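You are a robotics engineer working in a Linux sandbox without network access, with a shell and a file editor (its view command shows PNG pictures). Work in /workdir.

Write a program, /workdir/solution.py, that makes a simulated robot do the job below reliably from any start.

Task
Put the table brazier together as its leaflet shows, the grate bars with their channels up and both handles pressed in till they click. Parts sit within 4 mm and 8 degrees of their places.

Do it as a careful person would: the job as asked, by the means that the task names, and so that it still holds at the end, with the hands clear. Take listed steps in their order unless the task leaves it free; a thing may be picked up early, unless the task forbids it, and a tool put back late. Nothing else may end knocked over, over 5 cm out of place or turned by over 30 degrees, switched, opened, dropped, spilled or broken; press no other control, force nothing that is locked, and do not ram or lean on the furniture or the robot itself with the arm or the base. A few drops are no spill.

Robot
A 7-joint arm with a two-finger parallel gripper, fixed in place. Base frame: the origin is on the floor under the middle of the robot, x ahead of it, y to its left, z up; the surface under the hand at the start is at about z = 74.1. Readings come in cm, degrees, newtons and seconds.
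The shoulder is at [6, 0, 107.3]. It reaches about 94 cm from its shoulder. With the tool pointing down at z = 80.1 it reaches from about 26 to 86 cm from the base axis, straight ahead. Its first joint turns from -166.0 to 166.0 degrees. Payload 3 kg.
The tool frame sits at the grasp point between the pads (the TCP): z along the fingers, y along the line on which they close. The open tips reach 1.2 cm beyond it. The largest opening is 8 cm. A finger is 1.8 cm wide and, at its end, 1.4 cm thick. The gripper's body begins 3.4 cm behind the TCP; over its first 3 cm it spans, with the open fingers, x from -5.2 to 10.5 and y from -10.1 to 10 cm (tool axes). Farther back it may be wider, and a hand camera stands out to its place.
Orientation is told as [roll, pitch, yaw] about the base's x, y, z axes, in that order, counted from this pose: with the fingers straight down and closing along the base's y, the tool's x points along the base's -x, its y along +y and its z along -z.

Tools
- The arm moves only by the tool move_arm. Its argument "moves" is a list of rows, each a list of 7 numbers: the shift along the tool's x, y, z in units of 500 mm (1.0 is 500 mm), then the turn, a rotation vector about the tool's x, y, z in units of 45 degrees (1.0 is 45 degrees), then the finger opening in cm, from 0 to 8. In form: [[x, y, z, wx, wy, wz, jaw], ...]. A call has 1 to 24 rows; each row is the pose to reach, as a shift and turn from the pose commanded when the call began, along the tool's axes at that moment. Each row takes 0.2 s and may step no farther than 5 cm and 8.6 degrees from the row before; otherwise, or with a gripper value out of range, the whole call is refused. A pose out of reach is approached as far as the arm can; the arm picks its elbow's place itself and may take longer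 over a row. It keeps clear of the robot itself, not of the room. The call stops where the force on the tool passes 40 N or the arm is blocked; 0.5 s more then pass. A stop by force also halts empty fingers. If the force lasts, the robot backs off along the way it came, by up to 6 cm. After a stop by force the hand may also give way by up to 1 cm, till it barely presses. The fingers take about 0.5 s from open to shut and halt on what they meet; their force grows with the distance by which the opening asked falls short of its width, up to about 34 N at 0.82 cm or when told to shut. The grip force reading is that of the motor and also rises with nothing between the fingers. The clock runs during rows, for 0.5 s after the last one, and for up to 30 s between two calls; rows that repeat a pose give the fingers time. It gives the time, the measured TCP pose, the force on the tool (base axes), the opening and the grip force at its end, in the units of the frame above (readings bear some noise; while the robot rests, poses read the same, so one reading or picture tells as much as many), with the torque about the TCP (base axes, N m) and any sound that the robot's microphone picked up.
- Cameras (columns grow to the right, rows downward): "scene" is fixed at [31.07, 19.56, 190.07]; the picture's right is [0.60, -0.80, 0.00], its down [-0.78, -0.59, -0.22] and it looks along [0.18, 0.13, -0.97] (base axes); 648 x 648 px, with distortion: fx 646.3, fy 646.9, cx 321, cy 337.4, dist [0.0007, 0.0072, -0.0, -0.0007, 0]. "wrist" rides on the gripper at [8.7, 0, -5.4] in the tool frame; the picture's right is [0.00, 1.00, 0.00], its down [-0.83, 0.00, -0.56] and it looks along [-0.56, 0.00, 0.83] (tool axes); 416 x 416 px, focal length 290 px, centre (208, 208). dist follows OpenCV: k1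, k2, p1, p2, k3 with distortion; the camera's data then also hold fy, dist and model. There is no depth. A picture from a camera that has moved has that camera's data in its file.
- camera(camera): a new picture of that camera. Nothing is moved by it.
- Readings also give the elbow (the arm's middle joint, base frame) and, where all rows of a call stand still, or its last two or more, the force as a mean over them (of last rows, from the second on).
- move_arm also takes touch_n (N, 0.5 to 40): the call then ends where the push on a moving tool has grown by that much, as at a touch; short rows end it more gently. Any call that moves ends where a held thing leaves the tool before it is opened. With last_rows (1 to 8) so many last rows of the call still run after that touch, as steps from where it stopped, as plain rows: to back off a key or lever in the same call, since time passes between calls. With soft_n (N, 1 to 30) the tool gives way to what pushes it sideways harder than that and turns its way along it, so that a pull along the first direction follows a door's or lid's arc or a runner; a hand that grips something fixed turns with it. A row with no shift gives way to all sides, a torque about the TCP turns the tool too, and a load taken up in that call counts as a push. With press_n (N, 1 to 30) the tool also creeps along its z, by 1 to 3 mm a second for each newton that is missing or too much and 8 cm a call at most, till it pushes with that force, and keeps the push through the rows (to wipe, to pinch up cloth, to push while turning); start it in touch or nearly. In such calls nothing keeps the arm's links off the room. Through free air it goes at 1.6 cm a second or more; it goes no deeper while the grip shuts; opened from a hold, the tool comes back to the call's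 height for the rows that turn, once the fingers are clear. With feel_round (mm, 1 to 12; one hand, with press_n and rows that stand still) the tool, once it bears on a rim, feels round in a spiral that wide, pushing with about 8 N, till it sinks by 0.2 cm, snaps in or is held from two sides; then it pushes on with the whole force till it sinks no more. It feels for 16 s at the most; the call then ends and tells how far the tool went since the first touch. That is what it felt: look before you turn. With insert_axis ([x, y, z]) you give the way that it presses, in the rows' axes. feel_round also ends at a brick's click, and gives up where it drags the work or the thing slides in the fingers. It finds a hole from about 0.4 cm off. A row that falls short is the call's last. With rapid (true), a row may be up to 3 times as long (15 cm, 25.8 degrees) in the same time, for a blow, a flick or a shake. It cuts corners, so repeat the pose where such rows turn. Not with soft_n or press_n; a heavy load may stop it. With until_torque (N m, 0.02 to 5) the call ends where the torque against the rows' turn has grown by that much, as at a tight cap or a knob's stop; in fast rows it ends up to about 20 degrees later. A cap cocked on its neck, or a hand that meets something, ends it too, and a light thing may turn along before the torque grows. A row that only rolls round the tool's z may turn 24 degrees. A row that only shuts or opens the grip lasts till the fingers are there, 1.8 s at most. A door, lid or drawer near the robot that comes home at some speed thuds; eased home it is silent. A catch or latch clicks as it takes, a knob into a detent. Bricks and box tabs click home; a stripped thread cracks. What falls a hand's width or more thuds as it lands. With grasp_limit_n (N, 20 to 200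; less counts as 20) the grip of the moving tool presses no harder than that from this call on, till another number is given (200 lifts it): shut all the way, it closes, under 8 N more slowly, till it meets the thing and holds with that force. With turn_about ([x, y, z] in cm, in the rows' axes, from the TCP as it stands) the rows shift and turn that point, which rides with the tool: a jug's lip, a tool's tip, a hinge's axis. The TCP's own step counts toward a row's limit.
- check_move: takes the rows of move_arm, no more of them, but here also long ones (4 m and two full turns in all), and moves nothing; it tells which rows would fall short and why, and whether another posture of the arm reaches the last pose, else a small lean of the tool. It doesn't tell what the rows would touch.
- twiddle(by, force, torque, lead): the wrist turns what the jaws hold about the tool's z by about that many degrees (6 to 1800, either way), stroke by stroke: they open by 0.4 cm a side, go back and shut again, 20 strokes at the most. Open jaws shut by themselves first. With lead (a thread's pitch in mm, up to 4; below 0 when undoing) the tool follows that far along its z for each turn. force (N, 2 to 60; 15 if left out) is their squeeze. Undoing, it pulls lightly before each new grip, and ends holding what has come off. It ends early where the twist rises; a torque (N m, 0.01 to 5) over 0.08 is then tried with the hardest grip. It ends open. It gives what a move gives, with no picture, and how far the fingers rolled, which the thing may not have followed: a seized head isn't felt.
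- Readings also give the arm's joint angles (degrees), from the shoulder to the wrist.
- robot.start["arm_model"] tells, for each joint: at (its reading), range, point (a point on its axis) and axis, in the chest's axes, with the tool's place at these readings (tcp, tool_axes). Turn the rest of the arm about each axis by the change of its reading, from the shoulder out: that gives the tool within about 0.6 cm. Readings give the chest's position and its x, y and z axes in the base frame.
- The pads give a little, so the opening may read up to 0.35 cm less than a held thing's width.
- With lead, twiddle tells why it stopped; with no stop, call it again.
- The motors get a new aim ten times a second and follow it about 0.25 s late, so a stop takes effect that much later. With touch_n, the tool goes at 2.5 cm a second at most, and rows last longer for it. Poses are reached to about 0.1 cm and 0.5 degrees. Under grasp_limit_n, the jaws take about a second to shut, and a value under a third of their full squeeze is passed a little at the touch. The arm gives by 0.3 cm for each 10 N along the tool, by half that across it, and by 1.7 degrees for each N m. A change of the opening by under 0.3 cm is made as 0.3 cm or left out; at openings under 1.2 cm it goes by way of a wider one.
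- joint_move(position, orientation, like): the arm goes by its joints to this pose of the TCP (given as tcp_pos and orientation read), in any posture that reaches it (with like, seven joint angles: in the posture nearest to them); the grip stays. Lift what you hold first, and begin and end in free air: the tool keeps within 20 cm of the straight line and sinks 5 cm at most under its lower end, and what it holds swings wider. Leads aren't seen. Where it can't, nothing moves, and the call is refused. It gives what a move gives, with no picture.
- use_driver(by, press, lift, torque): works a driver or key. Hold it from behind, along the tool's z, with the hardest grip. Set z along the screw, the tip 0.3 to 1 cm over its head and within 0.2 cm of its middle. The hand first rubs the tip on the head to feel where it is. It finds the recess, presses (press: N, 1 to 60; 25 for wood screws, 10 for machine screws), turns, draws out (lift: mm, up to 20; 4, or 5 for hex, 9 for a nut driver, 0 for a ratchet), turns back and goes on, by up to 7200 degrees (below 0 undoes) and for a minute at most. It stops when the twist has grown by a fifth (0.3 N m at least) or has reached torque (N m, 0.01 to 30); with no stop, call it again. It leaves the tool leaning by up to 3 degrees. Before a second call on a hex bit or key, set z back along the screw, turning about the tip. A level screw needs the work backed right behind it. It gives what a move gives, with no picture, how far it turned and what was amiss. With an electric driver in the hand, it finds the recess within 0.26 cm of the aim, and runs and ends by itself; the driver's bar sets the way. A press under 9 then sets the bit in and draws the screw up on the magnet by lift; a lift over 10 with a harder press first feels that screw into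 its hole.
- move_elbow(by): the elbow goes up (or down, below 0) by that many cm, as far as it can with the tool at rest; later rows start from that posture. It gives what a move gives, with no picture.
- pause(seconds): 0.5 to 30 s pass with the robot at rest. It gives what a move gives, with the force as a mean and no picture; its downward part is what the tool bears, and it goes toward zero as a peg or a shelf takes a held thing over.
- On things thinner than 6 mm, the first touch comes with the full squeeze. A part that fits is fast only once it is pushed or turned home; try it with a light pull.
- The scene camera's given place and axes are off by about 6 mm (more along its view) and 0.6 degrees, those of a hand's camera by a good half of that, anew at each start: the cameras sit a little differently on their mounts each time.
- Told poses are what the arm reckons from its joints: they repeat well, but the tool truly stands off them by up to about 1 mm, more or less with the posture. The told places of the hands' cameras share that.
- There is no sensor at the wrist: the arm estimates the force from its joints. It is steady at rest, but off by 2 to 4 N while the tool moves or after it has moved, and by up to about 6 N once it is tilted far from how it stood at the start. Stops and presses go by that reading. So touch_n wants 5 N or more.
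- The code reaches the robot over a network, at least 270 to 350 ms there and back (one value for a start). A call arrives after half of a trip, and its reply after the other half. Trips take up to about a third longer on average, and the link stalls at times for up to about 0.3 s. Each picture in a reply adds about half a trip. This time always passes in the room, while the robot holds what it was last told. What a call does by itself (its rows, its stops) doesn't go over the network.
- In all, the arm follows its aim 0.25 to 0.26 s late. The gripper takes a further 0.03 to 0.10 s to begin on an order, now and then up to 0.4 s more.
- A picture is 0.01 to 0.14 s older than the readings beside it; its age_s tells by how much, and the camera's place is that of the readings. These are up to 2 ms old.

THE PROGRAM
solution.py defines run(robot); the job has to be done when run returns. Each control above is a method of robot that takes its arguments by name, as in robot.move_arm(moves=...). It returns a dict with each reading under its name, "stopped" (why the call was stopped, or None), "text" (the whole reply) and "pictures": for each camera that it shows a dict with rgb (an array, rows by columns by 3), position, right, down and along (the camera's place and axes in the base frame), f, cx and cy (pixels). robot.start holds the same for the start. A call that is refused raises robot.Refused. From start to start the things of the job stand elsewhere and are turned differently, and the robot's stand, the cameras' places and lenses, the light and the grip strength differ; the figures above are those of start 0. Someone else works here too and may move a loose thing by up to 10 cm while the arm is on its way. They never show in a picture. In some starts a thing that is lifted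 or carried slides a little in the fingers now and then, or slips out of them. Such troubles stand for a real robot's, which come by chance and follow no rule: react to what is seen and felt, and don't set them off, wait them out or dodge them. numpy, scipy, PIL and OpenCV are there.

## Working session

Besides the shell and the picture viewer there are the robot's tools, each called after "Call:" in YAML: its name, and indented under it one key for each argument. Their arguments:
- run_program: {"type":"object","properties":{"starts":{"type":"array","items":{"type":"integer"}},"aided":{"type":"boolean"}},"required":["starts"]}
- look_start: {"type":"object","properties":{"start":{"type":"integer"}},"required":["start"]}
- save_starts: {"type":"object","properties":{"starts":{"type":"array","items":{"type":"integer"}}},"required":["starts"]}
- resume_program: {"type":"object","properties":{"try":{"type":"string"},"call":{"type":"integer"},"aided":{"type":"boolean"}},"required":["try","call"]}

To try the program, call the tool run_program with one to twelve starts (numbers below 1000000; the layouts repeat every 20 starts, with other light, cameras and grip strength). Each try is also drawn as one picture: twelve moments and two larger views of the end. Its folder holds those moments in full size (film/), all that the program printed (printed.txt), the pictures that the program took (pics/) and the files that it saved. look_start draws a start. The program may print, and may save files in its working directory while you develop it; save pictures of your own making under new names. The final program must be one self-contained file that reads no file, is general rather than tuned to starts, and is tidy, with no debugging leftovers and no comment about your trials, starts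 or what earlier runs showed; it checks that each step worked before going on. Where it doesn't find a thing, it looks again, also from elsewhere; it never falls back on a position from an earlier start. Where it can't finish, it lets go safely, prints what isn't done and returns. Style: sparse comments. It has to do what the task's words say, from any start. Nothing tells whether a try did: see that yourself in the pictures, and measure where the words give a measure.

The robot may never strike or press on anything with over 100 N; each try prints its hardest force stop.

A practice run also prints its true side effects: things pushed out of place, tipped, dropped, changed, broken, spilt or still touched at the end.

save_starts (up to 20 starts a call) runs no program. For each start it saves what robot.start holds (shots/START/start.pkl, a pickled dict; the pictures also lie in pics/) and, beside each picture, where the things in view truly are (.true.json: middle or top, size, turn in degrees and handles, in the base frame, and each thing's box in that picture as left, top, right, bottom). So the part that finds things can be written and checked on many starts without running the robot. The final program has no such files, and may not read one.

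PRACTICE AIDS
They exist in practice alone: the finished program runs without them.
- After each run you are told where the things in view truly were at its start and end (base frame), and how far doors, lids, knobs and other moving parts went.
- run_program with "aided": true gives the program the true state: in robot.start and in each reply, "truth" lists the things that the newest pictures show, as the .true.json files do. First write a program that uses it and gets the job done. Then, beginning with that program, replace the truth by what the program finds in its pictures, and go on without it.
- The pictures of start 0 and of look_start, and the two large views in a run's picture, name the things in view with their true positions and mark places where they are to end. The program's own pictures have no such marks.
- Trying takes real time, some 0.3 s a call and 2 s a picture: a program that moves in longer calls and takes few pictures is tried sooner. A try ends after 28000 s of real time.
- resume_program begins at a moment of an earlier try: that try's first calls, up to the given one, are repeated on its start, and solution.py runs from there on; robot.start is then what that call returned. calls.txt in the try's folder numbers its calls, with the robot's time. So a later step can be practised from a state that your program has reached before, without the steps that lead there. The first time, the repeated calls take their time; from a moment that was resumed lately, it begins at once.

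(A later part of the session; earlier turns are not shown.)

```bash
cd /workdir && cat src/f_plan.py
```

```text
# ---------------------------------------------------------------- planning

CEILING = 22.0  # the highest TCP over the bench that keeps the wrist under the shelf
PITCHES = (0, -6, 6, -12, 12, -20, 20, -28, 28, -36, 36, 45)

FINGER_SKIN = skin([(0, 1.2), (1.44, 1.2), (1.5, -0.5), (2.6, -2.2), (2.6, -3.4), (0.9, -3.4), (0.8, -0.6),
                    (0, -0.5)], 0, 0.9, 0.3)
BODY_SKIN = np.vstack([skin([(2, -3.4), (3.2, -10), (-3.2, -10), (-2, -3.4)], 1, 10.2, 0.8),
                       skin([(-2, -4.7), (-2, -9), (-5.2, -9), (-5.2, -4.7)], 1, 1.8, 0.7),
                       skin([(9.6, -4.4), (11, -6.7), (8.6, -9), (3, -10), (7, -6.2)], 1, 2, 0.7)])


def on_tips(pitch):
    """The pose of a pitched tool whose fingertips are at the origin's level."""
    a = np.radians(pitch)
    return shift(z=1.2 * np.cos(a) + 0.4 * abs(np.sin(a))) @ turn(y=pitch) @ DOWN


class Pinch:
    """A way for the pads to lie on a part. Its frame is in the middle of their hold, z toward the hand."""

    def __init__(self, kind, depth, roll=0.0, pitch=0.0):
        self.round = kind is HANDLE or abs(pitch) == 90
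        self.tilt = np.array([roll, pitch], float)
        section = carry(turn(*-self.tilt), kind.shape.solids[0] if self.round else kind.shape.corners)
        low, high = section.min(0), section.max(0)
        self.width, self.depth = high[1] - low[1], depth
        self.frame = turn(*self.tilt) @ shift(*(low + high)[:2] / 2, high[2] - depth / 2)

    def centred(self, hold):
        """A part's pose in the tool's frame once the pads have shut on it."""
        F = hold @ self.frame
        x, y, z = (DOWN @ F)[:3, 2]
        lie = turn(y=np.degrees(np.arctan2(x, z))) @ turn(x=-np.degrees(np.arcsin(y)))
        return shift(F[0, 3], 0, F[2, 3]) @ DOWN @ lie @ inv(self.frame)


class Grip:
    """A pinch taken at a spot along the part, with the hand pitched and less than fully down."""

    def __init__(self, pinch, spot, pitch, higher):
        self.pinch, self.hand = pinch, shift(spot, 0, higher - pinch.depth / 2) @ on_tips(pitch)
        self.hold = inv(pinch.frame @ self.hand)
        self.bite, self.awkward, self.direct = pinch.depth - higher, False, True


class Handling:
    """For a kind: pinches, spots and heights to grip at, play of the open jaws, depth of its seat."""

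    def __init__(self, pinches, spots, heights, play, seat):
        self.pinches, self.spots, self.heights, self.play, self.seat = pinches, spots, heights, play, seat


def sides(kind, *pinches):
    return [Pinch(kind, depth, side * roll) for depth, roll in pinches for side in ((1, -1) if roll else (1,))]


def leg_pinches():
    for side, way in itertools.product((90, -90), repeat=2):
        pinch = Pinch(HANDLE, 1.0, 180)
        pinch.width, pinch.frame = 0.6, shift(4, 0, 3.4) @ turn(x=side) @ level([0, 0, -0.2], way)
        yield pinch


HANDLING = {
    BRICK: Handling(sides(BRICK, (1.5, 0), (1.8, 90)), (0, 1.5, -1.5, 3, -3), (0, 0.25, 0.6), 1.2, 1.4),
    POT: Handling([Pinch(POT, 2.0)] + [Pinch(POT, 2.8, 0, a) for a in (90, -90, 180, -180)],
                  (0,), (0, 0.5, 1.0), 1.2, 0.9),
    GUTTER: Handling(sides(GUTTER, (1.35, 0), (1.8, 90), (1.5, 180)), (-4.6, 0, 4.6, -7, 7), (0, 0.4), 0.9, 1.1),
    COMB: Handling(sides(COMB, (1.9, 0), (0.42, 90)), (-1.5, 1.5, -4.5, 4.5), (0, 0.45), 1.2, 1.9),
    BAR: Handling(sides(BAR, (1.35, 0), (1.45, 48.6), (1.55, 90), (1.45, 131.4), (1.2, 180)),
                  (-2, -3.8, 0, 3.8, -8.1, 8.1), (0, 0.55), 0.26, 1.3),
    HANDLE: Handling(sides(HANDLE, *[(2.45, roll) for roll in (*range(0, 71, 10), 90, 110, 130)])
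                     + list(leg_pinches()), (0, -2, 2), (0,), 1.2, 3.3)}

# How far from upright a part may be let go and still right itself.
RIGHTS_ITSELF = {BRICK: 60, POT: 35, GUTTER: 55, BAR: 20}
LIES_FLAT = {COMB: 90, HANDLE: 84}

# Spots on the pan where a flat comb overhangs, so that a finger gets under it.
LEDGES = level([-15.3, MIDDLE, RIM], -90), level([0, DRAIN - 1.1, BRACKET + 1.8], 0)


class Part:
    def __init__(self, kind, pose, stray=False):
        self.kind, self.pose, self.place, self.stray = kind, pose, None, stray

    @property
    def mounted(self):
        return self.kind in STANDS and not (self.stray or self.place)

    @property
    def model(self):
        return PEGGED if self.mounted and self.kind is HANDLE else self.kind

    @property
    def centre(self):
        return carry(self.pose, [0, 0, self.kind.shape.corners[:, 2].max() / 2])

    @property
    def points(self):
        return carry(self.pose, self.kind.shape.points)

    def is_at(self, other):
        return other is not None and np.linalg.norm((self.pose - other.pose)[:3, 3]) < 1.6


class Move:
    """The hand brought in along `way` to `tool`, with the part at `pose` and a margin round the fingers."""

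    def __init__(self, cost, pose, tool, opening, way=UP, margin=0.3):
        self.cost, self.pose, self.tool, self.opening = cost, pose, tool, opening
        self.way, self.margin = way, margin

    def back(self, distance):
        return shift(*distance * self.way) @ self.tool


class Place:
    def __init__(self, name, kind, pose):
        self.name, self.kind, self.pose = name, kind, pose


def places():
    """Where the parts belong in the pan's frame, in the leaflet's order."""
    steps = [(BRICK, [level([BAYS[i], MIDDLE, FLOOR], 90) for i in (0, 3, 1, 2)]),
             (POT, [level([0, DRAIN, BOARD], 90)]),
             (GUTTER, [shift(0, DRAIN, BRACKET)]),
             (COMB, [shift(0, y, SLOT_FLOOR) for y in SLOTS]),
             (BAR, [level([x, BAR_MIDDLE, GRATE], 90) for x in range(12, -13, -3)]),
             (HANDLE, [level([x, MIDDLE, SOCKET_FLOOR], 90) for x in (-SOCKET, SOCKET)])]
    return [Place(f"{kind.name} {i + 1}" if len(poses) > 1 else kind.name, kind, T)
            for kind, poses in steps for i, T in enumerate(poses)]


PLACES = places()


def twins(kind, T):
    """The poses in which a part looks the same."""
    if kind is BRICK and T[2, 2] < -0.2:
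        T = T @ shift(z=1.87) @ turn(x=180)
    return [T @ turn(z=a) for a in range(0, 360, 15 if kind is POT else 180)]


def along_pads(tool):
    """The most upward way in which open fingers slide off a part."""
    return unit(np.cross(np.cross(tool[:3, 1], UP), tool[:3, 1]))


def tipped(kind, T, angle):
    """A pose turned about the part's length (the pot: across it), with its lowest point as low as before."""
    R = shift(*kind.middle) @ (turn(y=angle) if kind is POT else turn(x=angle)) @ shift(*-kind.middle)
    corners = carry(R, kind.shape.corners)
    return T @ shift(0, -(corners[:, 1].min() + corners[:, 1].max()) / 2, -corners[:, 2].min()) @ R


def finger_points(opening):
    one = FINGER_SKIN + [0, opening / 2, 0]
    return np.vstack([one, one * [1, -1, 1]])


class Bench:
    """What is known to stand on the bench."""

    def __init__(self, pan, leaflets):
        self.frame, self.leaflets = pan, leaflets
        self.pan, self.parts, self.stands, self.homes = Part(PAN, pan), [], [], []
        self.failed, self.pulls, self.may_drag = [], {kind: [] for kind in KIT}, True

    def others(self, part):
        return [p for p in [self.pan] + self.parts if p is not part]

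    def lacks(self, kind):
        return sum(p.kind is kind for p in self.parts) < KIT[kind]

    def occupant(self, place):
        return next((p for p in self.parts if p.place is place), None)

    def assign(self, part):
        """Gives a part the place that it sits in, if there is one."""
        part.place = None
        for place in (p for p in PLACES if p.kind is part.kind and not self.occupant(p)):
            ideal = Part(part.kind, self.pan.pose @ place.pose)
            turns = [untwist(inv(ideal.pose) @ T)[3:] for T in twins(part.kind, part.pose)]
            angle = tilt_of(part.pose) if part.kind is POT else np.linalg.norm(turns, axis=1).min()
            if np.linalg.norm(part.centre - ideal.centre) < 0.33 and angle < 5:
                part.place, part.pose, part.stray = place, ideal.pose, False
        return part.place

    def move_pan(self, pose):
        change = pose @ inv(self.pan.pose)
        for part in [self.pan] + [p for p in self.parts if p.place]:
            part.pose = change @ part.pose

    def screens(self, part):
        """The things that may hide a part."""
        near = [p for p in self.others(part) + self.stands if part is None
                or np.linalg.norm((p.pose - part.pose)[:2, 3]) < p.kind.half[0] + part.kind.half[0] + 8]
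        return [(p.kind.shape, p.pose) for p in near if p.kind.shape and not (p in self.stands and p.is_at(part))]

    def keep_stands(self, old):
        """Keeps the empty ones of the earlier stands, unless their tray has moved."""
        moved = {new.kind for new in self.stands if not any(map(new.is_at, old))}
        self.stands += [s for s in old if s.kind not in moved and not any(map(s.is_at, self.stands))]

    def before_leaflets(self, points):
        x, y, z = carry(inv(self.frame), points).T
        return 0.94 * (np.interp(x, *self.leaflets) - y) + 0.34 * z

    def may_be_part(self, lines):
        """Which lines are over the bench, and not in its plane or that of the trays."""
        x, y, z = carry(inv(self.frame), lines).T
        flat = (z.max(0) < 0.25) | (abs(z - TRAY).max(0) < 0.2)
        return ((abs(x) < 65) & (y > -36) & (z > -0.3) & (z < 20) & (self.before_leaflets(lines) > 0.8)).all(0) & ~flat

    def can_lie(self, part):
        """Whether a part in this pose neither floats nor runs through something."""
        points, base = part.points, self.frame[2, 3]
        spine = carry(part.pose, part.kind.middle + np.linspace(-0.9, 0.9, 30)[:, None] * [part.kind.half[0], 0, 0])
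        cuts = PAN.shape.gap(carry(inv(self.pan.pose), spine)).min() < 0 or any(
            (abs(carry(inv(p.pose), spine) - p.kind.middle) < (*p.kind.half, min(1, p.kind.height / 2))).all(1).any()
            for p in self.parts if p is not part)
        printed = carry(inv(self.frame), spine)[:, 1].mean() > 14 or self.before_leaflets(spine).min() < 0
        return not (cuts or printed) and points[:, 2].min() > base - 0.5 and self.distances(points, part).min() < 0.8

    def ground(self, part):
        """The level of the trays, or of the bench if the part lies on that."""
        low = part.points[:, 2].min() if part else np.inf
        return self.frame[2, 3] + TRAY * (low > self.frame[2, 3] + TRAY / 2)

    def distances(self, points, part=None):
        """From each point to the nearest thing but the part."""
        gaps = np.minimum(points[:, 2] - self.ground(part) + 0.3, self.before_leaflets(points))
        centre, low = points.mean(0), points[:, 2].min()
        for other in self.others(part) + self.stands:
            if (np.linalg.norm(other.pose[:2, 3] - centre[:2]) > other.kind.half[0] + (40 if other is self.pan else 18)
                    or other.pose[2, 3] + other.kind.height + 4 < low):
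                continue
            local = carry(inv(other.pose), points)
            for middle, half in other.kind.blocks:
                out = abs(local - middle) - half
                worst = out.max(1)
                near = worst < gaps
                gaps[near] = np.minimum(gaps[near], np.minimum(worst[near], 0)
                                        + np.linalg.norm(np.maximum(out[near], 0), axis=1))
        return gaps

    def room(self, tool, opening, part=None):
        """The clearance of the fingers, and that of the rest of the hand and wrist."""
        flange = tool[:3, 3] - 20.7 * tool[:3, 2]
        side = unit(np.cross(tool[:3, 2], flange - SHOULDER))
        wrist = flange + 8.8 * np.cross(tool[:3, 2], side)
        balls = [tool[:3, 3] - d * tool[:3, 2] for d in (13, 17, 21)] + [wrist + d * side for d in (-6, 0, 6)]
        fingers = finger_points(opening)
        gaps = self.distances(np.vstack([carry(tool, np.vstack([fingers, BODY_SKIN])), balls]), part)
        gaps[-6:] -= [5.5] * 3 + [6.5] * 3
        return gaps[:len(fingers)].min(), gaps[len(fingers):].min()

    def effort(self, move, part, limit):
        """How awkward a move is; infinite if it can't be made within the limit."""
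        far, twisted = max(stretch(move.tool), stretch(move.back(2))), abs(wrist_turn(move.tool))
        cost = move.cost + tilt_of(move.tool @ DOWN) / 10 + max(0, far - 67.5) ** 2 / 3 + max(0, twisted - 70) / 30
        cost += 4 * sum(np.linalg.norm((T - move.tool)[:3, 3]) < 1.2 for T in self.failed)
        if far > REACH or twisted > 156 or cost >= limit:
            return np.inf
        fingers = body = np.inf
        for lift in (0, 1, 2.5, 4.5, 7):
            pose = above(move.back(min(lift, 2.5)), max(0, lift - 2.5))
            fingers, body = np.minimum((fingers, body), self.room(pose, move.opening, part))
            lack = move.margin - fingers
            tight = 10 * max(0, lack) + 20 * max(0, lack - 0.3) + 4 * max(0, 0.9 - body)
            if fingers < -0.4 or body < 0.3 or cost + tight >= limit:
                return np.inf
        return cost + tight

    def picks(self, part, grip):
        """Moves that take a part with this grip. Pads that come askew turn the part square."""
        pinch, full, ground = grip.pinch, max(HANDLING[part.kind].play, part.stray), self.ground(part)
        most = 8 if pinch.round else {POT: 8, BAR: 22, COMB: 40}.get(part.kind, 30)
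        strain = 40 if part.kind is COMB and part.mounted else 12
        margin = -0.1 if part.kind is BAR and part.mounted else 0.3 if part.mounted else 0.5
        for T in twins(part.kind, part.pose):
            F = T @ pinch.frame
            plumb = -np.degrees(np.arctan2(F[2, 1], F[2, 2]))
            for roll in [0] * int(abs(plumb) > 6) + list(plumb + np.arange(-60, 61, 4)):
                if abs(roll) > most:
                    continue
                tool = F @ turn(x=roll) @ grip.hand
                if stretch(tool) > REACH or tool[2, 2] > -0.4:
                    continue
                askew = abs(np.sin(np.radians(roll))) * (abs(roll) > 3 and not pinch.round)
                for play in {full, min(HANDLING[part.kind].play, 0.4)}:
                    opening = pinch.width + play + askew * pinch.depth
                    lift = max(0, ground + 0.1 - carry(tool, finger_points(opening))[:, 2].min())
                    if grip.bite - lift - askew * pinch.width / 2 > 0.45 * pinch.depth:
                        cost = strain * askew + 5 * lift + full - play
                        yield Move(cost, T, above(tool, lift), opening, along_pads(tool), margin)

    def puts(self, part, goal, hold, pinch):
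        """Moves that set a part, held so, into its place, or so little over it that it drops in."""
        kind, offsets = part.kind, [(0, 0, 0)]
        if kind is BAR:
            beside = [(inv(goal) @ p.pose)[1, 3] for p in self.others(part) if p.kind is BAR and p.place]
            away = -sum(np.sign(y) for y in beside if abs(y) < 4)
            offsets = [(y * away, y * abs(away) + z, 0) for y in (0.5, 0.62) for z in (0, 0.4, 0.8, 1.1)]
        elif kind is COMB:
            offsets = [(0, 0, 0), (0, 0.3, 0), (0, 0.6, 0)]
        elif kind is BRICK:
            offsets = [(0, z + abs(roll) / 26, roll) for z in (0, 0.15, 0.3) for roll in (0, 4, -4, 8, -8)]
        for y, z, roll in offsets:
            for T in twins(kind, goal @ shift(0, y, z) @ turn(x=roll)):
                tool = T @ inv(hold)
                way = along_pads(tool) if kind is HANDLE else UP
                yield Move(z + 6 * max(0, z - 1) + abs(roll) / 8, T, tool, pinch.width + 0.1, way)

    def easiest(self, moves, part, limit=np.inf):
        best = np.inf, None
        for move in sorted(moves, key=lambda m: m.cost + abs(wrist_turn(m.tool)) / 100):
            cost = self.effort(move, part, min(limit, best[0]))
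            if cost < best[0]:
                best = cost, move
        return best

    def plan(self, part, goal, limit=np.inf):
        """The grip with which a part is best taken, and put at the goal or else laid down more upright."""
        limit, best = self.best_grip(part, lambda hold, pinch: self.puts(part, goal, hold, pinch), True, limit)
        if part.stray and limit > 12:
            rests = self.rests(part, goal)
            limit, other = self.best_grip(part, lambda *held: self.lays(rests, *held), False, limit)
            best = other or best
        return limit, best

    def best_grip(self, part, endings, direct, limit):
        handling, best = HANDLING[part.kind], None
        pinches = [p for p in handling.pinches if not direct or abs(p.tilt).sum() <= (90 if p.round else 0)]
        for pitch, pinch, higher, (rank, spot) in itertools.product(
                PITCHES, pinches, handling.heights, enumerate(handling.spots)):
            cost = 0.6 * rank + 5 * higher + (0 if direct else 8)
            if cost + abs(pitch) / 10 < limit:
                grip = Grip(pinch, spot, pitch, higher)
                taking = self.easiest(self.picks(part, grip), part, limit - cost)[0]
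                cost, grip.awkward, grip.direct = cost + taking, taking > (25 if part.stray else 8), direct
                if cost < limit:
                    cost += self.easiest(endings(grip.hold, pinch), part, limit - cost)[0]
                if cost < limit:
                    limit, best = cost, grip
        return limit, best

    def rests(self, part, goal):
        """Poses in which a part can be laid down for a new grip, each with what it leaves to do."""
        kind, pan = part.kind, self.pan.pose
        spots = [T @ turn(z=yaw) for T in self.homes for yaw in (0, 90)]
        if kind is BAR:
            spots = [s.pose for s in self.stands if s.kind is STANDS[BAR]]
            spots += [pan @ place.pose for place in PLACES if place.kind is BAR]
        elif kind is GUTTER:
            spots += [pan @ level([x, MIDDLE, RIM], 90) for x in (-10.5, -8.4, 8.4, 10.5)]
        spots = [(3 * max(0, 3.5 - gap), T) for T in spots if (gap := self.gap_beside(part, T)) > 0.8]
        if kind in LIES_FLAT:
            lies = [(cost, tipped(kind, T, side * LIES_FLAT[kind])) for cost, T in spots for side in (1, -1)]
            lies += [(0, tipped(COMB, pan @ ledge, 90)) for ledge in LEDGES if kind is COMB]
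            rests = [(cost + self.outlook(part, T, goal) / 2, T) for cost, T in lies]
        else:
            most = 60 if kind is BRICK else 130
            rests = [(cost + abs(angle) / 8 + 10 * (abs(angle) > RIGHTS_ITSELF[kind]), tipped(kind, T, angle))
                     for cost, T in spots for angle in range(-most, most + 1, 10)]
        return [(cost, S) for cost, T in rests for S in ([T] if kind is POT else twins(kind, T))]

    def outlook(self, part, T, goal):
        """How awkward it would be to bring a part from this pose straight to the goal."""
        before, part.pose = part.pose, T
        cost = self.best_grip(part, lambda hold, pinch: self.puts(part, goal, hold, pinch), True, 40)[0]
        part.pose = before
        return cost

    def gap_beside(self, part, T):
        spine = carry(T, part.kind.middle + np.linspace(-1, 1, 30)[:, None] * [part.kind.half[0], 0, 0])
        others = [p.points for p in self.parts if p is not part and (p.kind is part.kind or not p.place)]
        return min((np.linalg.norm(spine[:, None] - p, axis=2).min() for p in others), default=9) - part.kind.half[1]

    def lays(self, rests, hold, pinch):
        """Moves that let a part, held so, go at one of these rests or a little over it."""
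        opening = pinch.width + 0.6
        for cost, T in rests:
            tool = T @ inv(hold)
            if tool[2, 2] < -0.34:
                yield from (Move(cost + 2 * z, above(T, z), above(tool, z), opening, along_pads(tool))
                            for z in (0.1, 0.5, 1.0))

    def sweeping(self, part, tools, opening, way):
        """The easiest move to one of these tool poses from which the hand can go on this way."""
        limit, best = 9, None
        for tool in sorted(tools, key=lambda T: tilt_of(T @ DOWN) + abs(wrist_turn(T)) / 8):
            moves = [Move(0, part.pose, shift(*t * way) @ tool, opening, margin=0.5) for t in (0, 0.5, 1)]
            cost = max(self.effort(move, part, limit) for move in moves)
            if cost < limit:
                limit, best = cost, moves[0]
        return best

    def pushing(self, part, way):
        """The move that sets the fingertips behind a part, to push it this way."""
        along, points, tools = unit(way), part.points, []
        if part.kind is not POT and 0.3 < abs(along @ part.pose[:3, 0]) < 0.8:
            return None
        opening = 4.0 if np.ptp(points @ np.cross(along, UP)) > 8 else 1.2
        spot = [*part.centre[:2], points[:, 2].min() + min(0.45, np.ptp(points[:, 2]) / 3)]
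        for flip, pitch in itertools.product((0, 180), (0, 12, -12, 24, -24, 36, -36)):
            tool = level(spot, np.degrees(np.arctan2(way[1], way[0])) + flip) @ on_tips(pitch)
            tips = carry(tool, finger_points(opening))
            gap = (points @ along).min() - (tips[tips[:, 2] < points[:, 2].max() + 1] @ along).max()
            tools.append(shift(*(gap - 0.4) * along) @ tool)
        return self.sweeping(part, tools, opening, way)

    def dragging(self, part, way):
        """The move that sets the shut fingers on top of a brick, to take it along this way."""
        tools = [level(carry(part.pose, [0, 0, 1]) + UP, yaw) @ on_tips(pitch)
                 for yaw in range(0, 360, 15) for pitch in (0, 12, -12, 24)]
        return self.sweeping(part, tools, 0.5, way) if part.kind is BRICK and self.may_drag else None

    def clearing(self, part, goal, limit, means):
        """How to slide a part to where it is easier to take: the move to it, and the way."""
        start, points, best = part.pose, part.points, None
        gaps = np.minimum(0.3, self.distances(points, part)) - 0.1 - 0.3 * part.stray
        for length, angle in itertools.product((6, 9, 3), range(0, 360, 45)):
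            way = length * turn(z=yaw_of(start) + angle)[:3, 0]
            x, y, _ = carry(inv(self.frame), part.centre + way)
            if length / 3 >= limit or abs(x) > 42 or y < -22:
                continue
            if all((self.distances(points + t * way, part) > gaps).all() for t in np.linspace(0.1, 1, length + 1)):
                move = means(part, way)
                part.pose = shift(*way) @ start
                cost = length / 3 + self.plan(part, goal, limit - length / 3)[0] if move else np.inf
                part.pose = start
                if cost < limit:
                    limit, best = cost, (move, way)
        return best

    def tray_pull(self, part):
        """How to draw a part's tray a little nearer: the move onto the tray, and the way."""
        part = max((p for p in self.parts if p.kind is part.kind and p.mounted),
                   key=lambda p: np.linalg.norm(p.centre - SHOULDER))
        along, across = part.pose[:3, :2].T[::1 if part.kind is HANDLE else -1] * [1, 1, 0]
        along = along * np.sign(along @ (SHOULDER - part.centre))
        across = across * np.sign(across @ (part.centre - self.pan.centre)) * (part.kind is HANDLE)
        for distance in (4, 1.9) if part.kind is COMB else (14, 17, 10, 7):
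            spot = np.r_[part.centre[:2], self.frame[2, 3] + TRAY + 0.1] + distance * along + 5 * across
            tools = [level(spot, yaw_of(part.pose) + yaw) @ on_tips(pitch)
                     for yaw in range(0, 360, 15) for pitch in (0, 12, -12, 24, -24, 36)]
            if move := self.sweeping(part, tools, 0.5, 0 * along):
                return move, 4.2 * along
        return None
```

```bash
cd /workdir && cat src/a_geom.py src/b_parts.py; cat ed.py lg.sh mv.sh sm.py
```

```text
"""Assembles the table brazier: bricks, grease pot, gutter, combs, grate bars, handles.

Every part is found by fitting the edges of a solid model to the pictures.
Lengths are in cm, angles in degrees, poses are 4x4 matrices in the base frame.
"""
import collections
import contextlib
import copy
import itertools

import cv2
import numpy as np
from scipy.ndimage import grey_erosion, grey_opening
from scipy.spatial import ConvexHull
from scipy.spatial.transform import Rotation

UP = np.array([0.0, 0.0, 1.0])


# ---------------------------------------------------------------- poses

def shift(x=0.0, y=0.0, z=0.0):
    T = np.eye(4)
    T[:3, 3] = x, y, z
    return T


def turn(x=0.0, y=0.0, z=0.0):
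    T = np.eye(4)
    T[:3, :3] = Rotation.from_rotvec([x, y, z], degrees=True).as_matrix()
    return T


def twist(d):
    return shift(*d[:3]) @ turn(*d[3:])


def untwist(T):
    return np.r_[T[:3, 3], Rotation.from_matrix(T[:3, :3]).as_rotvec(degrees=True)]


def inv(T):
    return np.linalg.inv(T)


def carry(T, points):
    return np.asarray(points, float) @ T[:3, :3].T + T[:3, 3]


def unit(v):
    return v / np.maximum(np.linalg.norm(v, axis=-1, keepdims=True), 1e-12)


def first(row):
    return row[0]


def wrap(angle, period=360.0):
    return (angle + period / 2) % period - period / 2


def yaw_of(T):
    return np.degrees(np.arctan2(T[1, 0], T[0, 0]))


def tilt_of(T):
    return np.degrees(np.arccos(np.clip(T[2, 2], -1, 1)))


def level(position, yaw):
    return shift(*position) @ turn(z=yaw)


def above(T, height):
    return shift(z=height) @ T


# ---------------------------------------------------------------- solid models

def span(a):
    return (-a, a) if np.isscalar(a) else a


def box(x, y, z):
    return np.array(list(itertools.product(span(x), span(y), span(z))), float)


def prism(outline, axis, extent):
    return np.array([np.insert(np.array(p, float), axis, e) for e in span(extent) for p in outline])


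def rod(radius, axis, extent, at=(0, 0), sides=24):
    a = np.arange(sides) * 2 * np.pi / sides
    return prism(np.c_[np.cos(a), np.sin(a)] * radius + at, axis, extent)


def hoop(radius, z, at=(0, 0), sides=24):
    a = np.arange(sides + 1) * 2 * np.pi / sides
    radius = radius / np.cos(np.pi / sides)
    return np.c_[at[0] + radius * np.cos(a), at[1] + radius * np.sin(a), np.full(sides + 1, z)]


def skin(outline, axis, extent, step):
    """Points all over the sides of a prism."""
    loop = np.array(outline + outline[:1], float)
    rim = np.vstack([np.linspace(a, b, int(np.linalg.norm(b - a) / step) + 1, endpoint=False)
                     for a, b in zip(loop, loop[1:])])
    layers = np.linspace(-extent, extent, int(2 * extent / step) + 2)
    return np.vstack([np.insert(rim, axis, e, axis=1) for e in layers])


def both_ends(solids):
    return [s * [side, 1, 1] for s in solids for side in (1, -1)]


class Shape:
    """A union of convex solids, with points along its edges. Lines lie on faces that look up."""

    def __init__(self, solids, lines=(), blind=(), step=0.4):
        self.solids = list(solids) + list(blind)
        hulls = [ConvexHull(s) for s in self.solids]
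        self.planes = [np.unique(h.equations.round(6), axis=0) for h in hulls]
        self.bounds = np.array([[s.min(0), s.max(0)] for s in self.solids])
        self.corners = np.vstack(list(solids) + list(lines))
        edges, base = [], 0
        for solid, hull in zip(solids, hulls):
            normal = hull.equations[:, :3]
            for f, others in enumerate(hull.neighbors):
                for k, g in enumerate(others):
                    if f < g and normal[f] @ normal[g] < 0.9999:
                        i, j = np.delete(hull.simplices[f], k) + base
                        edges.append((i, j, normal[f], normal[g], False))
            base += len(solid)
        for line in lines:
            edges += [(base + i, base + i + 1, UP, UP, True) for i in range(len(line) - 1)]
            base += len(line)
        rows = []
        for i, j, a, b, drawn in edges:
            length = np.linalg.norm(self.corners[j] - self.corners[i])
            n = max(int(length > 0.1), round(length / step))
            rows += [(i, j, (k + 0.5) / n, drawn, *a, *b) for k in range(n)]
        self._keep(np.array(rows))
        self._keep(self.rows[self._creased() | (self.rows[:, 3] > 0)])

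    def _keep(self, rows):
        self.rows = rows
        a, b = self.corners[rows[:, 0].astype(int)], self.corners[rows[:, 1].astype(int)]
        self.points = a + (b - a) * rows[:, 2:3]
        self.tangents = unit(b - a)
        self.left, self.right = rows[:, 4:7], rows[:, 7:10]
        self.round = ((self.left * self.right).sum(1) > 0.95) & (rows[:, 3] == 0)

    def _creased(self):
        a = (np.arange(36)[:, None, None] + 0.37) * np.pi / 18
        ring = np.cos(a) * self.left + np.sin(a) * np.cross(self.tangents, self.left)
        filled = (self.gap((self.points + 0.01 * ring).reshape(-1, 3)) < 0).reshape(36, -1).sum(0)
        return np.where(self.round, filled < 20, (abs(filled - 18) > 1) & (filled < 34))

    def gap(self, points):
        """About how far the points are outside the shape; below zero inside."""
        return np.min([(points @ p[:, :3].T + p[:, 3]).max(1) for p in self.planes], axis=0)

    def hides(self, points, eye, grown=-0.01):
        hidden = np.zeros(len(points), bool)
        rays = eye - points
        rays[abs(rays) < 1e-9] = 1e-9
        for planes, (low, high) in zip(self.planes, self.bounds):
            a, b = (low - grown - points) / rays, (high + grown - points) / rays
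            enter, leave = np.minimum(a, b).max(1), np.maximum(a, b).min(1)
            near = np.flatnonzero(~hidden & (np.maximum(enter, 0) < np.minimum(leave, 1)))
            if len(near):
                rate = rays[near] @ planes[:, :3].T + 1e-12
                t = (grown - planes[:, 3] - points[near] @ planes[:, :3].T) / rate
                enter, leave = np.where(rate < 0, t, 0).max(1), np.where(rate > 0, t, 1).min(1)
                hidden[near] = np.maximum(enter, 0) < np.minimum(leave, 1)
        return hidden

    def facing(self, eye):
        """The edge points seen from the eye, with the outward direction of those on the outline."""
        rays = unit(eye - self.points)
        a, b = (rays * self.left).sum(1), (rays * self.right).sum(1)
        index = np.flatnonzero((a * b < 0) | (~self.round & (np.minimum(a, b) > 0)))
        index = index[~self.hides(self.points[index], eye)]
        out = unit(np.cross(self.tangents, rays))[index]
        out *= np.sign((out * (self.left + self.right)[index]).sum(1))[:, None]
        beside = self.points[index] + 0.08 * out
        out[self.hides(beside - 30 * rays[index], beside + 30 * rays[index], 0.0)] = 0
        return index, out


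# ---------------------------------------------------------------- the kit
# The pan's frame: on the bench under the middle of its board, x to the right, y to the back.
# A part's frame: the middle of its foot, x along its length.

BOARD, FLOOR, RIM, TRAY = 2.0, 5.9, 9.9, 0.9
MIDDLE, DRAIN = 2.28, -7.92
BAYS = (-9.3, -3.1, 3.1, 9.3)
SLOTS, SLOT_FLOOR = (MIDDLE + 5.9, MIDDLE - 5.9), 8.1
BRACKET, SOCKET, SOCKET_FLOOR = 7.8, 14.6, 6.65
NOTCH, GRATE, BAR_MIDDLE, GRIP = 2.42, 10.55, 1.29, 7.6


def pan_shape():
    front, back, walls = MIDDLE - 7.3, MIDDLE + 7.3, (5.55, RIM)
    whole = [box(15.58, 10.63, (0, 1.83)), box(13.6, (front + 0.3, back - 0.3), (5.55, FLOOR)),
             box(13.6, (front, front + 0.3), walls), box(13.6, (back - 0.3, back), walls),
             rod(2.37, 2, (1.83, 2.63), (0, DRAIN))]
    half = [box((13.6, 13.9), (front, back), walls), box((10.8, 12.9), (DRAIN - 1.55, front), (7.4, BRACKET)),
            box((12.65, 12.9), (DRAIN - 1.33, DRAIN + 1.33), (BRACKET, 8.7))]
    lines = [hoop(2.06, 2.63, (0, DRAIN))]
    for s in (-1, 1):
        half += [rod(0.71, 2, (6.47, RIM), (SOCKET, MIDDLE + 4 * s)),
                 box((10.8, 12.9), (DRAIN + 1.33 * s, DRAIN + 1.55 * s), (BRACKET, 8.7))]
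        for y in SLOTS:
            cheek = [(0.3, FLOOR), (0.75, FLOOR), (0.75, RIM), (0.46, RIM), (0.3, RIM - 0.4)]
            half.append(prism([(y + s * a, b) for a, b in cheek], 0, (12.85, 13.6)))
        for x in BAYS[2:]:
            half += [box((x + 2.37 * s, x + 2.57 * s), (MIDDLE - 5.38, MIDDLE + 5.38), (FLOOR, 6.4)),
                     box((x - 2.37, x + 2.37), (MIDDLE + 5.18 * s, MIDDLE + 5.38 * s), (FLOOR, 6.4))]
    half += [box((12.85, 13.6), (y - 0.3, y + 0.3), (FLOOR, SLOT_FLOOR)) for y in SLOTS]
    return Shape(whole + both_ends(half), lines, step=0.6)


def comb_shape():
    teeth = [prism([(x - 1.27, NOTCH), (min(x + 1.27, 13.5), NOTCH), (min(x + 0.22, 13.5), 3.47),
                    (x - 0.22, 3.47)], 1, 0.25) for x in np.arange(1.5, 14, 3)]
    return Shape([box(13.5, 0.25, (0, NOTCH))] + both_ends(teeth))


def bar_shape():
    side = [prism([(0.17, 0), (0.85, 0.6), (0.7, 0.7), (0.14, 0.13)], 0, 9.5),
            prism([(0.85, 0.6), (0.85, 1.47), (0.7, 1.47), (0.7, 0.7)], 0, 9.5)]
    keel = prism([(0.17, 0), (0.14, 0.13), (-0.14, 0.13), (-0.17, 0)], 0, 9.5)
    return Shape(side + [s * [1, -1, 1] for s in side] + [keel])


def gutter_shape():
    walls = [box(12.5, (0.91 * s, 1.2 * s), (0.27, 1.77)) for s in (-1, 1)]
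    return Shape([box(12.5, 1.2, (0, 0.27))] + walls + both_ends([box((12.21, 12.5), 0.91, (0.27, 1.77))]))


def handle_shape():
    grip = np.vstack([rod(1.05, 0, 4.57, (0, GRIP)), rod(0.92, 0, 4.69, (0, GRIP))])
    leg = np.vstack([rod(0.3, 2, (0.24, GRIP), (4, 0)), rod(0.13, 2, (0, 1), (4, 0))])
    return Shape([grip] + both_ends([leg]))


def bright(r, g, b):
    return np.log(r + g + 40) / 0.25


def dark(r, g, b):
    return -np.log(2 * r + g + 40) / 0.5


def blue(r, g, b):
    return (b - r) / (r + b + 30) / 0.35


def grey(r, g, b):
    return -abs(b - r) / (r + b + 30) / 0.15


def orange(r, g, b):
    return (np.minimum(r, 1.4 * g) - b) / (r + b + 60) / 0.14


class Kind:
    """A kind of part: its model, the tint that sets it off, its bounding blocks and footprint."""

    def __init__(self, name, shape, tint, half, height, blocks=None):
        self.name, self.shape, self.tint, self.half, self.height = name, shape, tint, half, height
        self.cue = None if tint is bright else tint
        self.middle = np.array([0, 0, GRIP if tint is orange else height / 2])
        blocks = blocks or [box(*half, (0, height))]
        self.blocks = np.array([[(b.max(0) + b.min(0)) / 2, (b.max(0) - b.min(0)) / 2] for b in blocks])
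        if half[0] == half[1]:
            a = np.arange(48) * np.pi / 24
            self.rim = np.c_[np.cos(a), np.sin(a), np.cos(a), np.sin(a)] * [*half, 1 / 48, 1 / 48]
        else:
            ends = min(0.4, 2 * half[1] / half[0])
            self.rim = np.array([row for t in np.linspace(-0.95, 0.95, 60) for s in (-1, 1) for row in (
                [t * half[0], s * half[1], 0, s * (1 - ends) / 120],
                [s * half[0], t * half[1], s * ends / 120, 0])])

    def plain(self):
        """The same kind, to be seen against any ground."""
        other = copy.copy(self)
        other.cue = None
        return other


PAN = Kind("pan", pan_shape(), dark, (13.9, 7.3), RIM, [
    box(15.7, 10.75, (0, BOARD)), box(13.9, (MIDDLE - 7.3, MIDDLE + 7.3), (0, FLOOR + 0.3)),
    box(13.9, (MIDDLE - 7.3, MIDDLE - 7), (0, RIM)), box(13.9, (MIDDLE + 7, MIDDLE + 7.3), (0, RIM)),
    *both_ends([box((13.6, 15.3), (MIDDLE - 7.3, MIDDLE + 7.3), (0, RIM)),
                box((10.8, 12.9), (DRAIN - 1.55, MIDDLE - 7.3), (7.4, 8.7))])])
BRICK = Kind("firebrick", Shape([box(5, 2.2, (0, 1.87))]), bright, (5, 2.2), 2.0)
POT = Kind("grease pot", Shape([rod(1.9, 2, (0.05, 3.17))], [hoop(1.58, 3.17)]), blue, (1.9, 1.9), 3.2)
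GUTTER = Kind("gutter", gutter_shape(), blue, (12.5, 1.2), 1.8)
COMB = Kind("comb", comb_shape(), dark, (13.5, 0.25), 3.45)
BAR = Kind("grate bar", bar_shape(), grey, (9.5, 0.85), 1.5)
HANDLE = Kind("handle", handle_shape(), orange, (4.69, 1.0), GRIP + 1.05)
KIT = {BRICK: 4, POT: 1, GUTTER: 1, COMB: 2, BAR: 9, HANDLE: 2}

# What parts stand in on their trays, in the part's frame, and how high over the bench if not on the tray.
STANDS = {BAR: Kind("rack", None, None, (6.6, 2.1), 1.1, both_ends([box((5.4, 6.6), 2.1, (-1.2, 1.1))])),
          COMB: Kind("blocks", None, None, (11, 0.9), 1.6, both_ends([box((8.4, 11), 0.9, (0, 1.6))])),
          HANDLE: Kind("pegs", Shape(both_ends([rod(0.75, 2, (0, 3), (4, 0))])), None, (4.7, 0.7), 3.0,
                       both_ends([box((3.3, 4.7), 0.7, (0, 3))]))}
STANDING = {BAR: 2.1}
PEGGED = copy.copy(HANDLE)
PEGGED.shape = Shape(HANDLE.shape.solids + STANDS[HANDLE].shape.solids)

FINGER = Shape([box(0.86, (0, 0.938), (-0.53, 0.99)), box(0.86, (0.95, 1.44), (-0.53, 0.99))],
               blind=[prism([(0.8, -0.56), (1.6, -0.56), (1.5, -2.2), (2.7, -2.2)], 0, 0.9),
                      box(1.3, (0.9, 2.7), (-4, -2))], step=0.15)
def edit(path,*pairs):
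    path='/workdir/src/'+path if '/' not in path else path
    s=open(path).read()
    for a,b in zip(pairs[::2],pairs[1::2]):
        assert s.count(a)==1,(s.count(a),a)
        s=s.replace(a,b)
    open(path,'w').write(s)
def block(path,start,end,new):
    path='/workdir/src/'+path if '/' not in path else path
    s=open(path).read();i=s.index(start);j=s.index(end,i+1) if end else len(s)
    open(path,'w').write(s[:i]+new+s[j:])
#!/bin/bash
# lg.sh run from to [m]
f=$(ls -d /workdir/runs/$1)/log.txt
if [ -z "$4" ]; then sed -n "/===== $2/,/===== $3/p" $f | grep -v "mv#\|cand\| pan pan\|TRUTH" | sed 's/  */ /g; s/\[ /[/g' | cut -c1-150
else sed -n "/===== $2/,/===== $3/p" $f | grep -v "cand\|TRUTH" | sed 's/ q \[.*el [0-9]*//; s/  */ /g; s/\[ /[/g; s/the force on the tool changed by as much as was ask.*/touch/' | cut -c1-220; fi
#!/bin/bash
# mv.sh run from to
awk -v a=$2 -v b=$3 '{ if (match($0,/#[0-9]+/)) n=substr($0,RSTART+1,RLENGTH-1)+0; if (n>=a && n<=b) print }' /workdir/runs/$1/log.txt | grep -v "cand\|TRUTH\|recheck.*False" | sed 's/ q \[.*el [0-9]*//; s/ M \[[^]]*\]//; s/ miss \[[^]]*\]//; s/  */ /g; s/\[ /[/g; s/the force on the tool changed by as much as was ask.*/touch/' | sed "s/{'stops so.*//" | cut -c1-170
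import sys,glob,re
import numpy as np
Q={}
for d in sorted(glob.glob('/workdir/runs/'+sys.argv[1])):
    out=[];cur='';n=0;t=0;last=''
    def add(s):
        global last
        if out and out[-1].endswith(s): return
        out.append((f'[{cur}] ' if cur!=last else '')+f'#{n} {s}');last=cur
    for l in open(d+'/log.txt'):
        if l.startswith('====='): cur=l[6:].strip().replace('grate ','').replace('fire','').replace('grease ','')
        m=re.search(r'#(\d+)',l)
        if m: n=m.group(1)
        if l.startswith('MISHAP') and not(out and 'DROP' in out[-1]): add(l[7:60].strip())
        m=re.search(r'#\d+ (\w+) (.*) moved \[(.*?)\] support ([\d.]+)',l)
        if m:
            v=np.array(m.group(3).split(),float);Q.setdefault((m.group(1),m.group(2)),[]).append(float(m.group(4)))
            if m.group(1)=='hold' and(abs(v[0])>.3 or abs(v[2])>.25 or abs(v[4])>2.5): add(f'slide {v[0]:.1f},{v[2]:.1f},{v[4]:.0f}')
            if m.group(1)=='pan' and(abs(v[:2]).max()>.2 or abs(v[5])>.7): add(f'pan {v[0]:.1f},{v[1]:.1f},{v[5]:.1f}')
        if l.startswith('seated') and float(l.split()[1])>(.95 if 'bar' in cur else 1.5 if 'handle' in cur else .3): add(f'high {l.split()[1]}'+'w'*('wrig' in l))
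        if l.startswith('placed'):
            v=np.array(re.search(r'\[(.*?)\]',l).group(1).split(),float)
            if np.linalg.norm(v[:3])>.25 or abs(v[3:5]).max()>3 or 'False' in l: add(f'off {v[:4].round(1).tolist()}'+' unseen'*('False' in l))
        if 'heard' in l and "'snap'" not in l: add(l.split("heard':")[-1].strip(" '}\n")[:20])
        if 'passed its limit' in l: add('FORCE '+l.split('limit at ')[1][:5]+l.split('jaw')[1][:22].split(' q')[0])
        if l.startswith('TRUTH'): bad=re.findall(r'([a-z]+)\[([^]]*)\] t([3-9]|[1-9]\d+)\b',l);[add('TILT %s %s'%(b[0],b[2])) for b in bad]
        if l.startswith('NOTE') and not l.startswith('NOTE review') and not re.match(r'NOTE sign.* (0.[7-9]|[1-9].)\d*$',l): add(re.sub(' +',' ',l[5:90].strip()))
    print(d.split('/')[-1],f'(end {cur} #{n})','|','; '.join(out)[:int(sys.argv[3]) if sys.argv[3:] else 900])
if sys.argv[2:3]==['q']:
    for k in sorted(Q): print(k,len(Q[k]),np.percentile(Q[k],[0,5,50]).round(2),end='; ')
```

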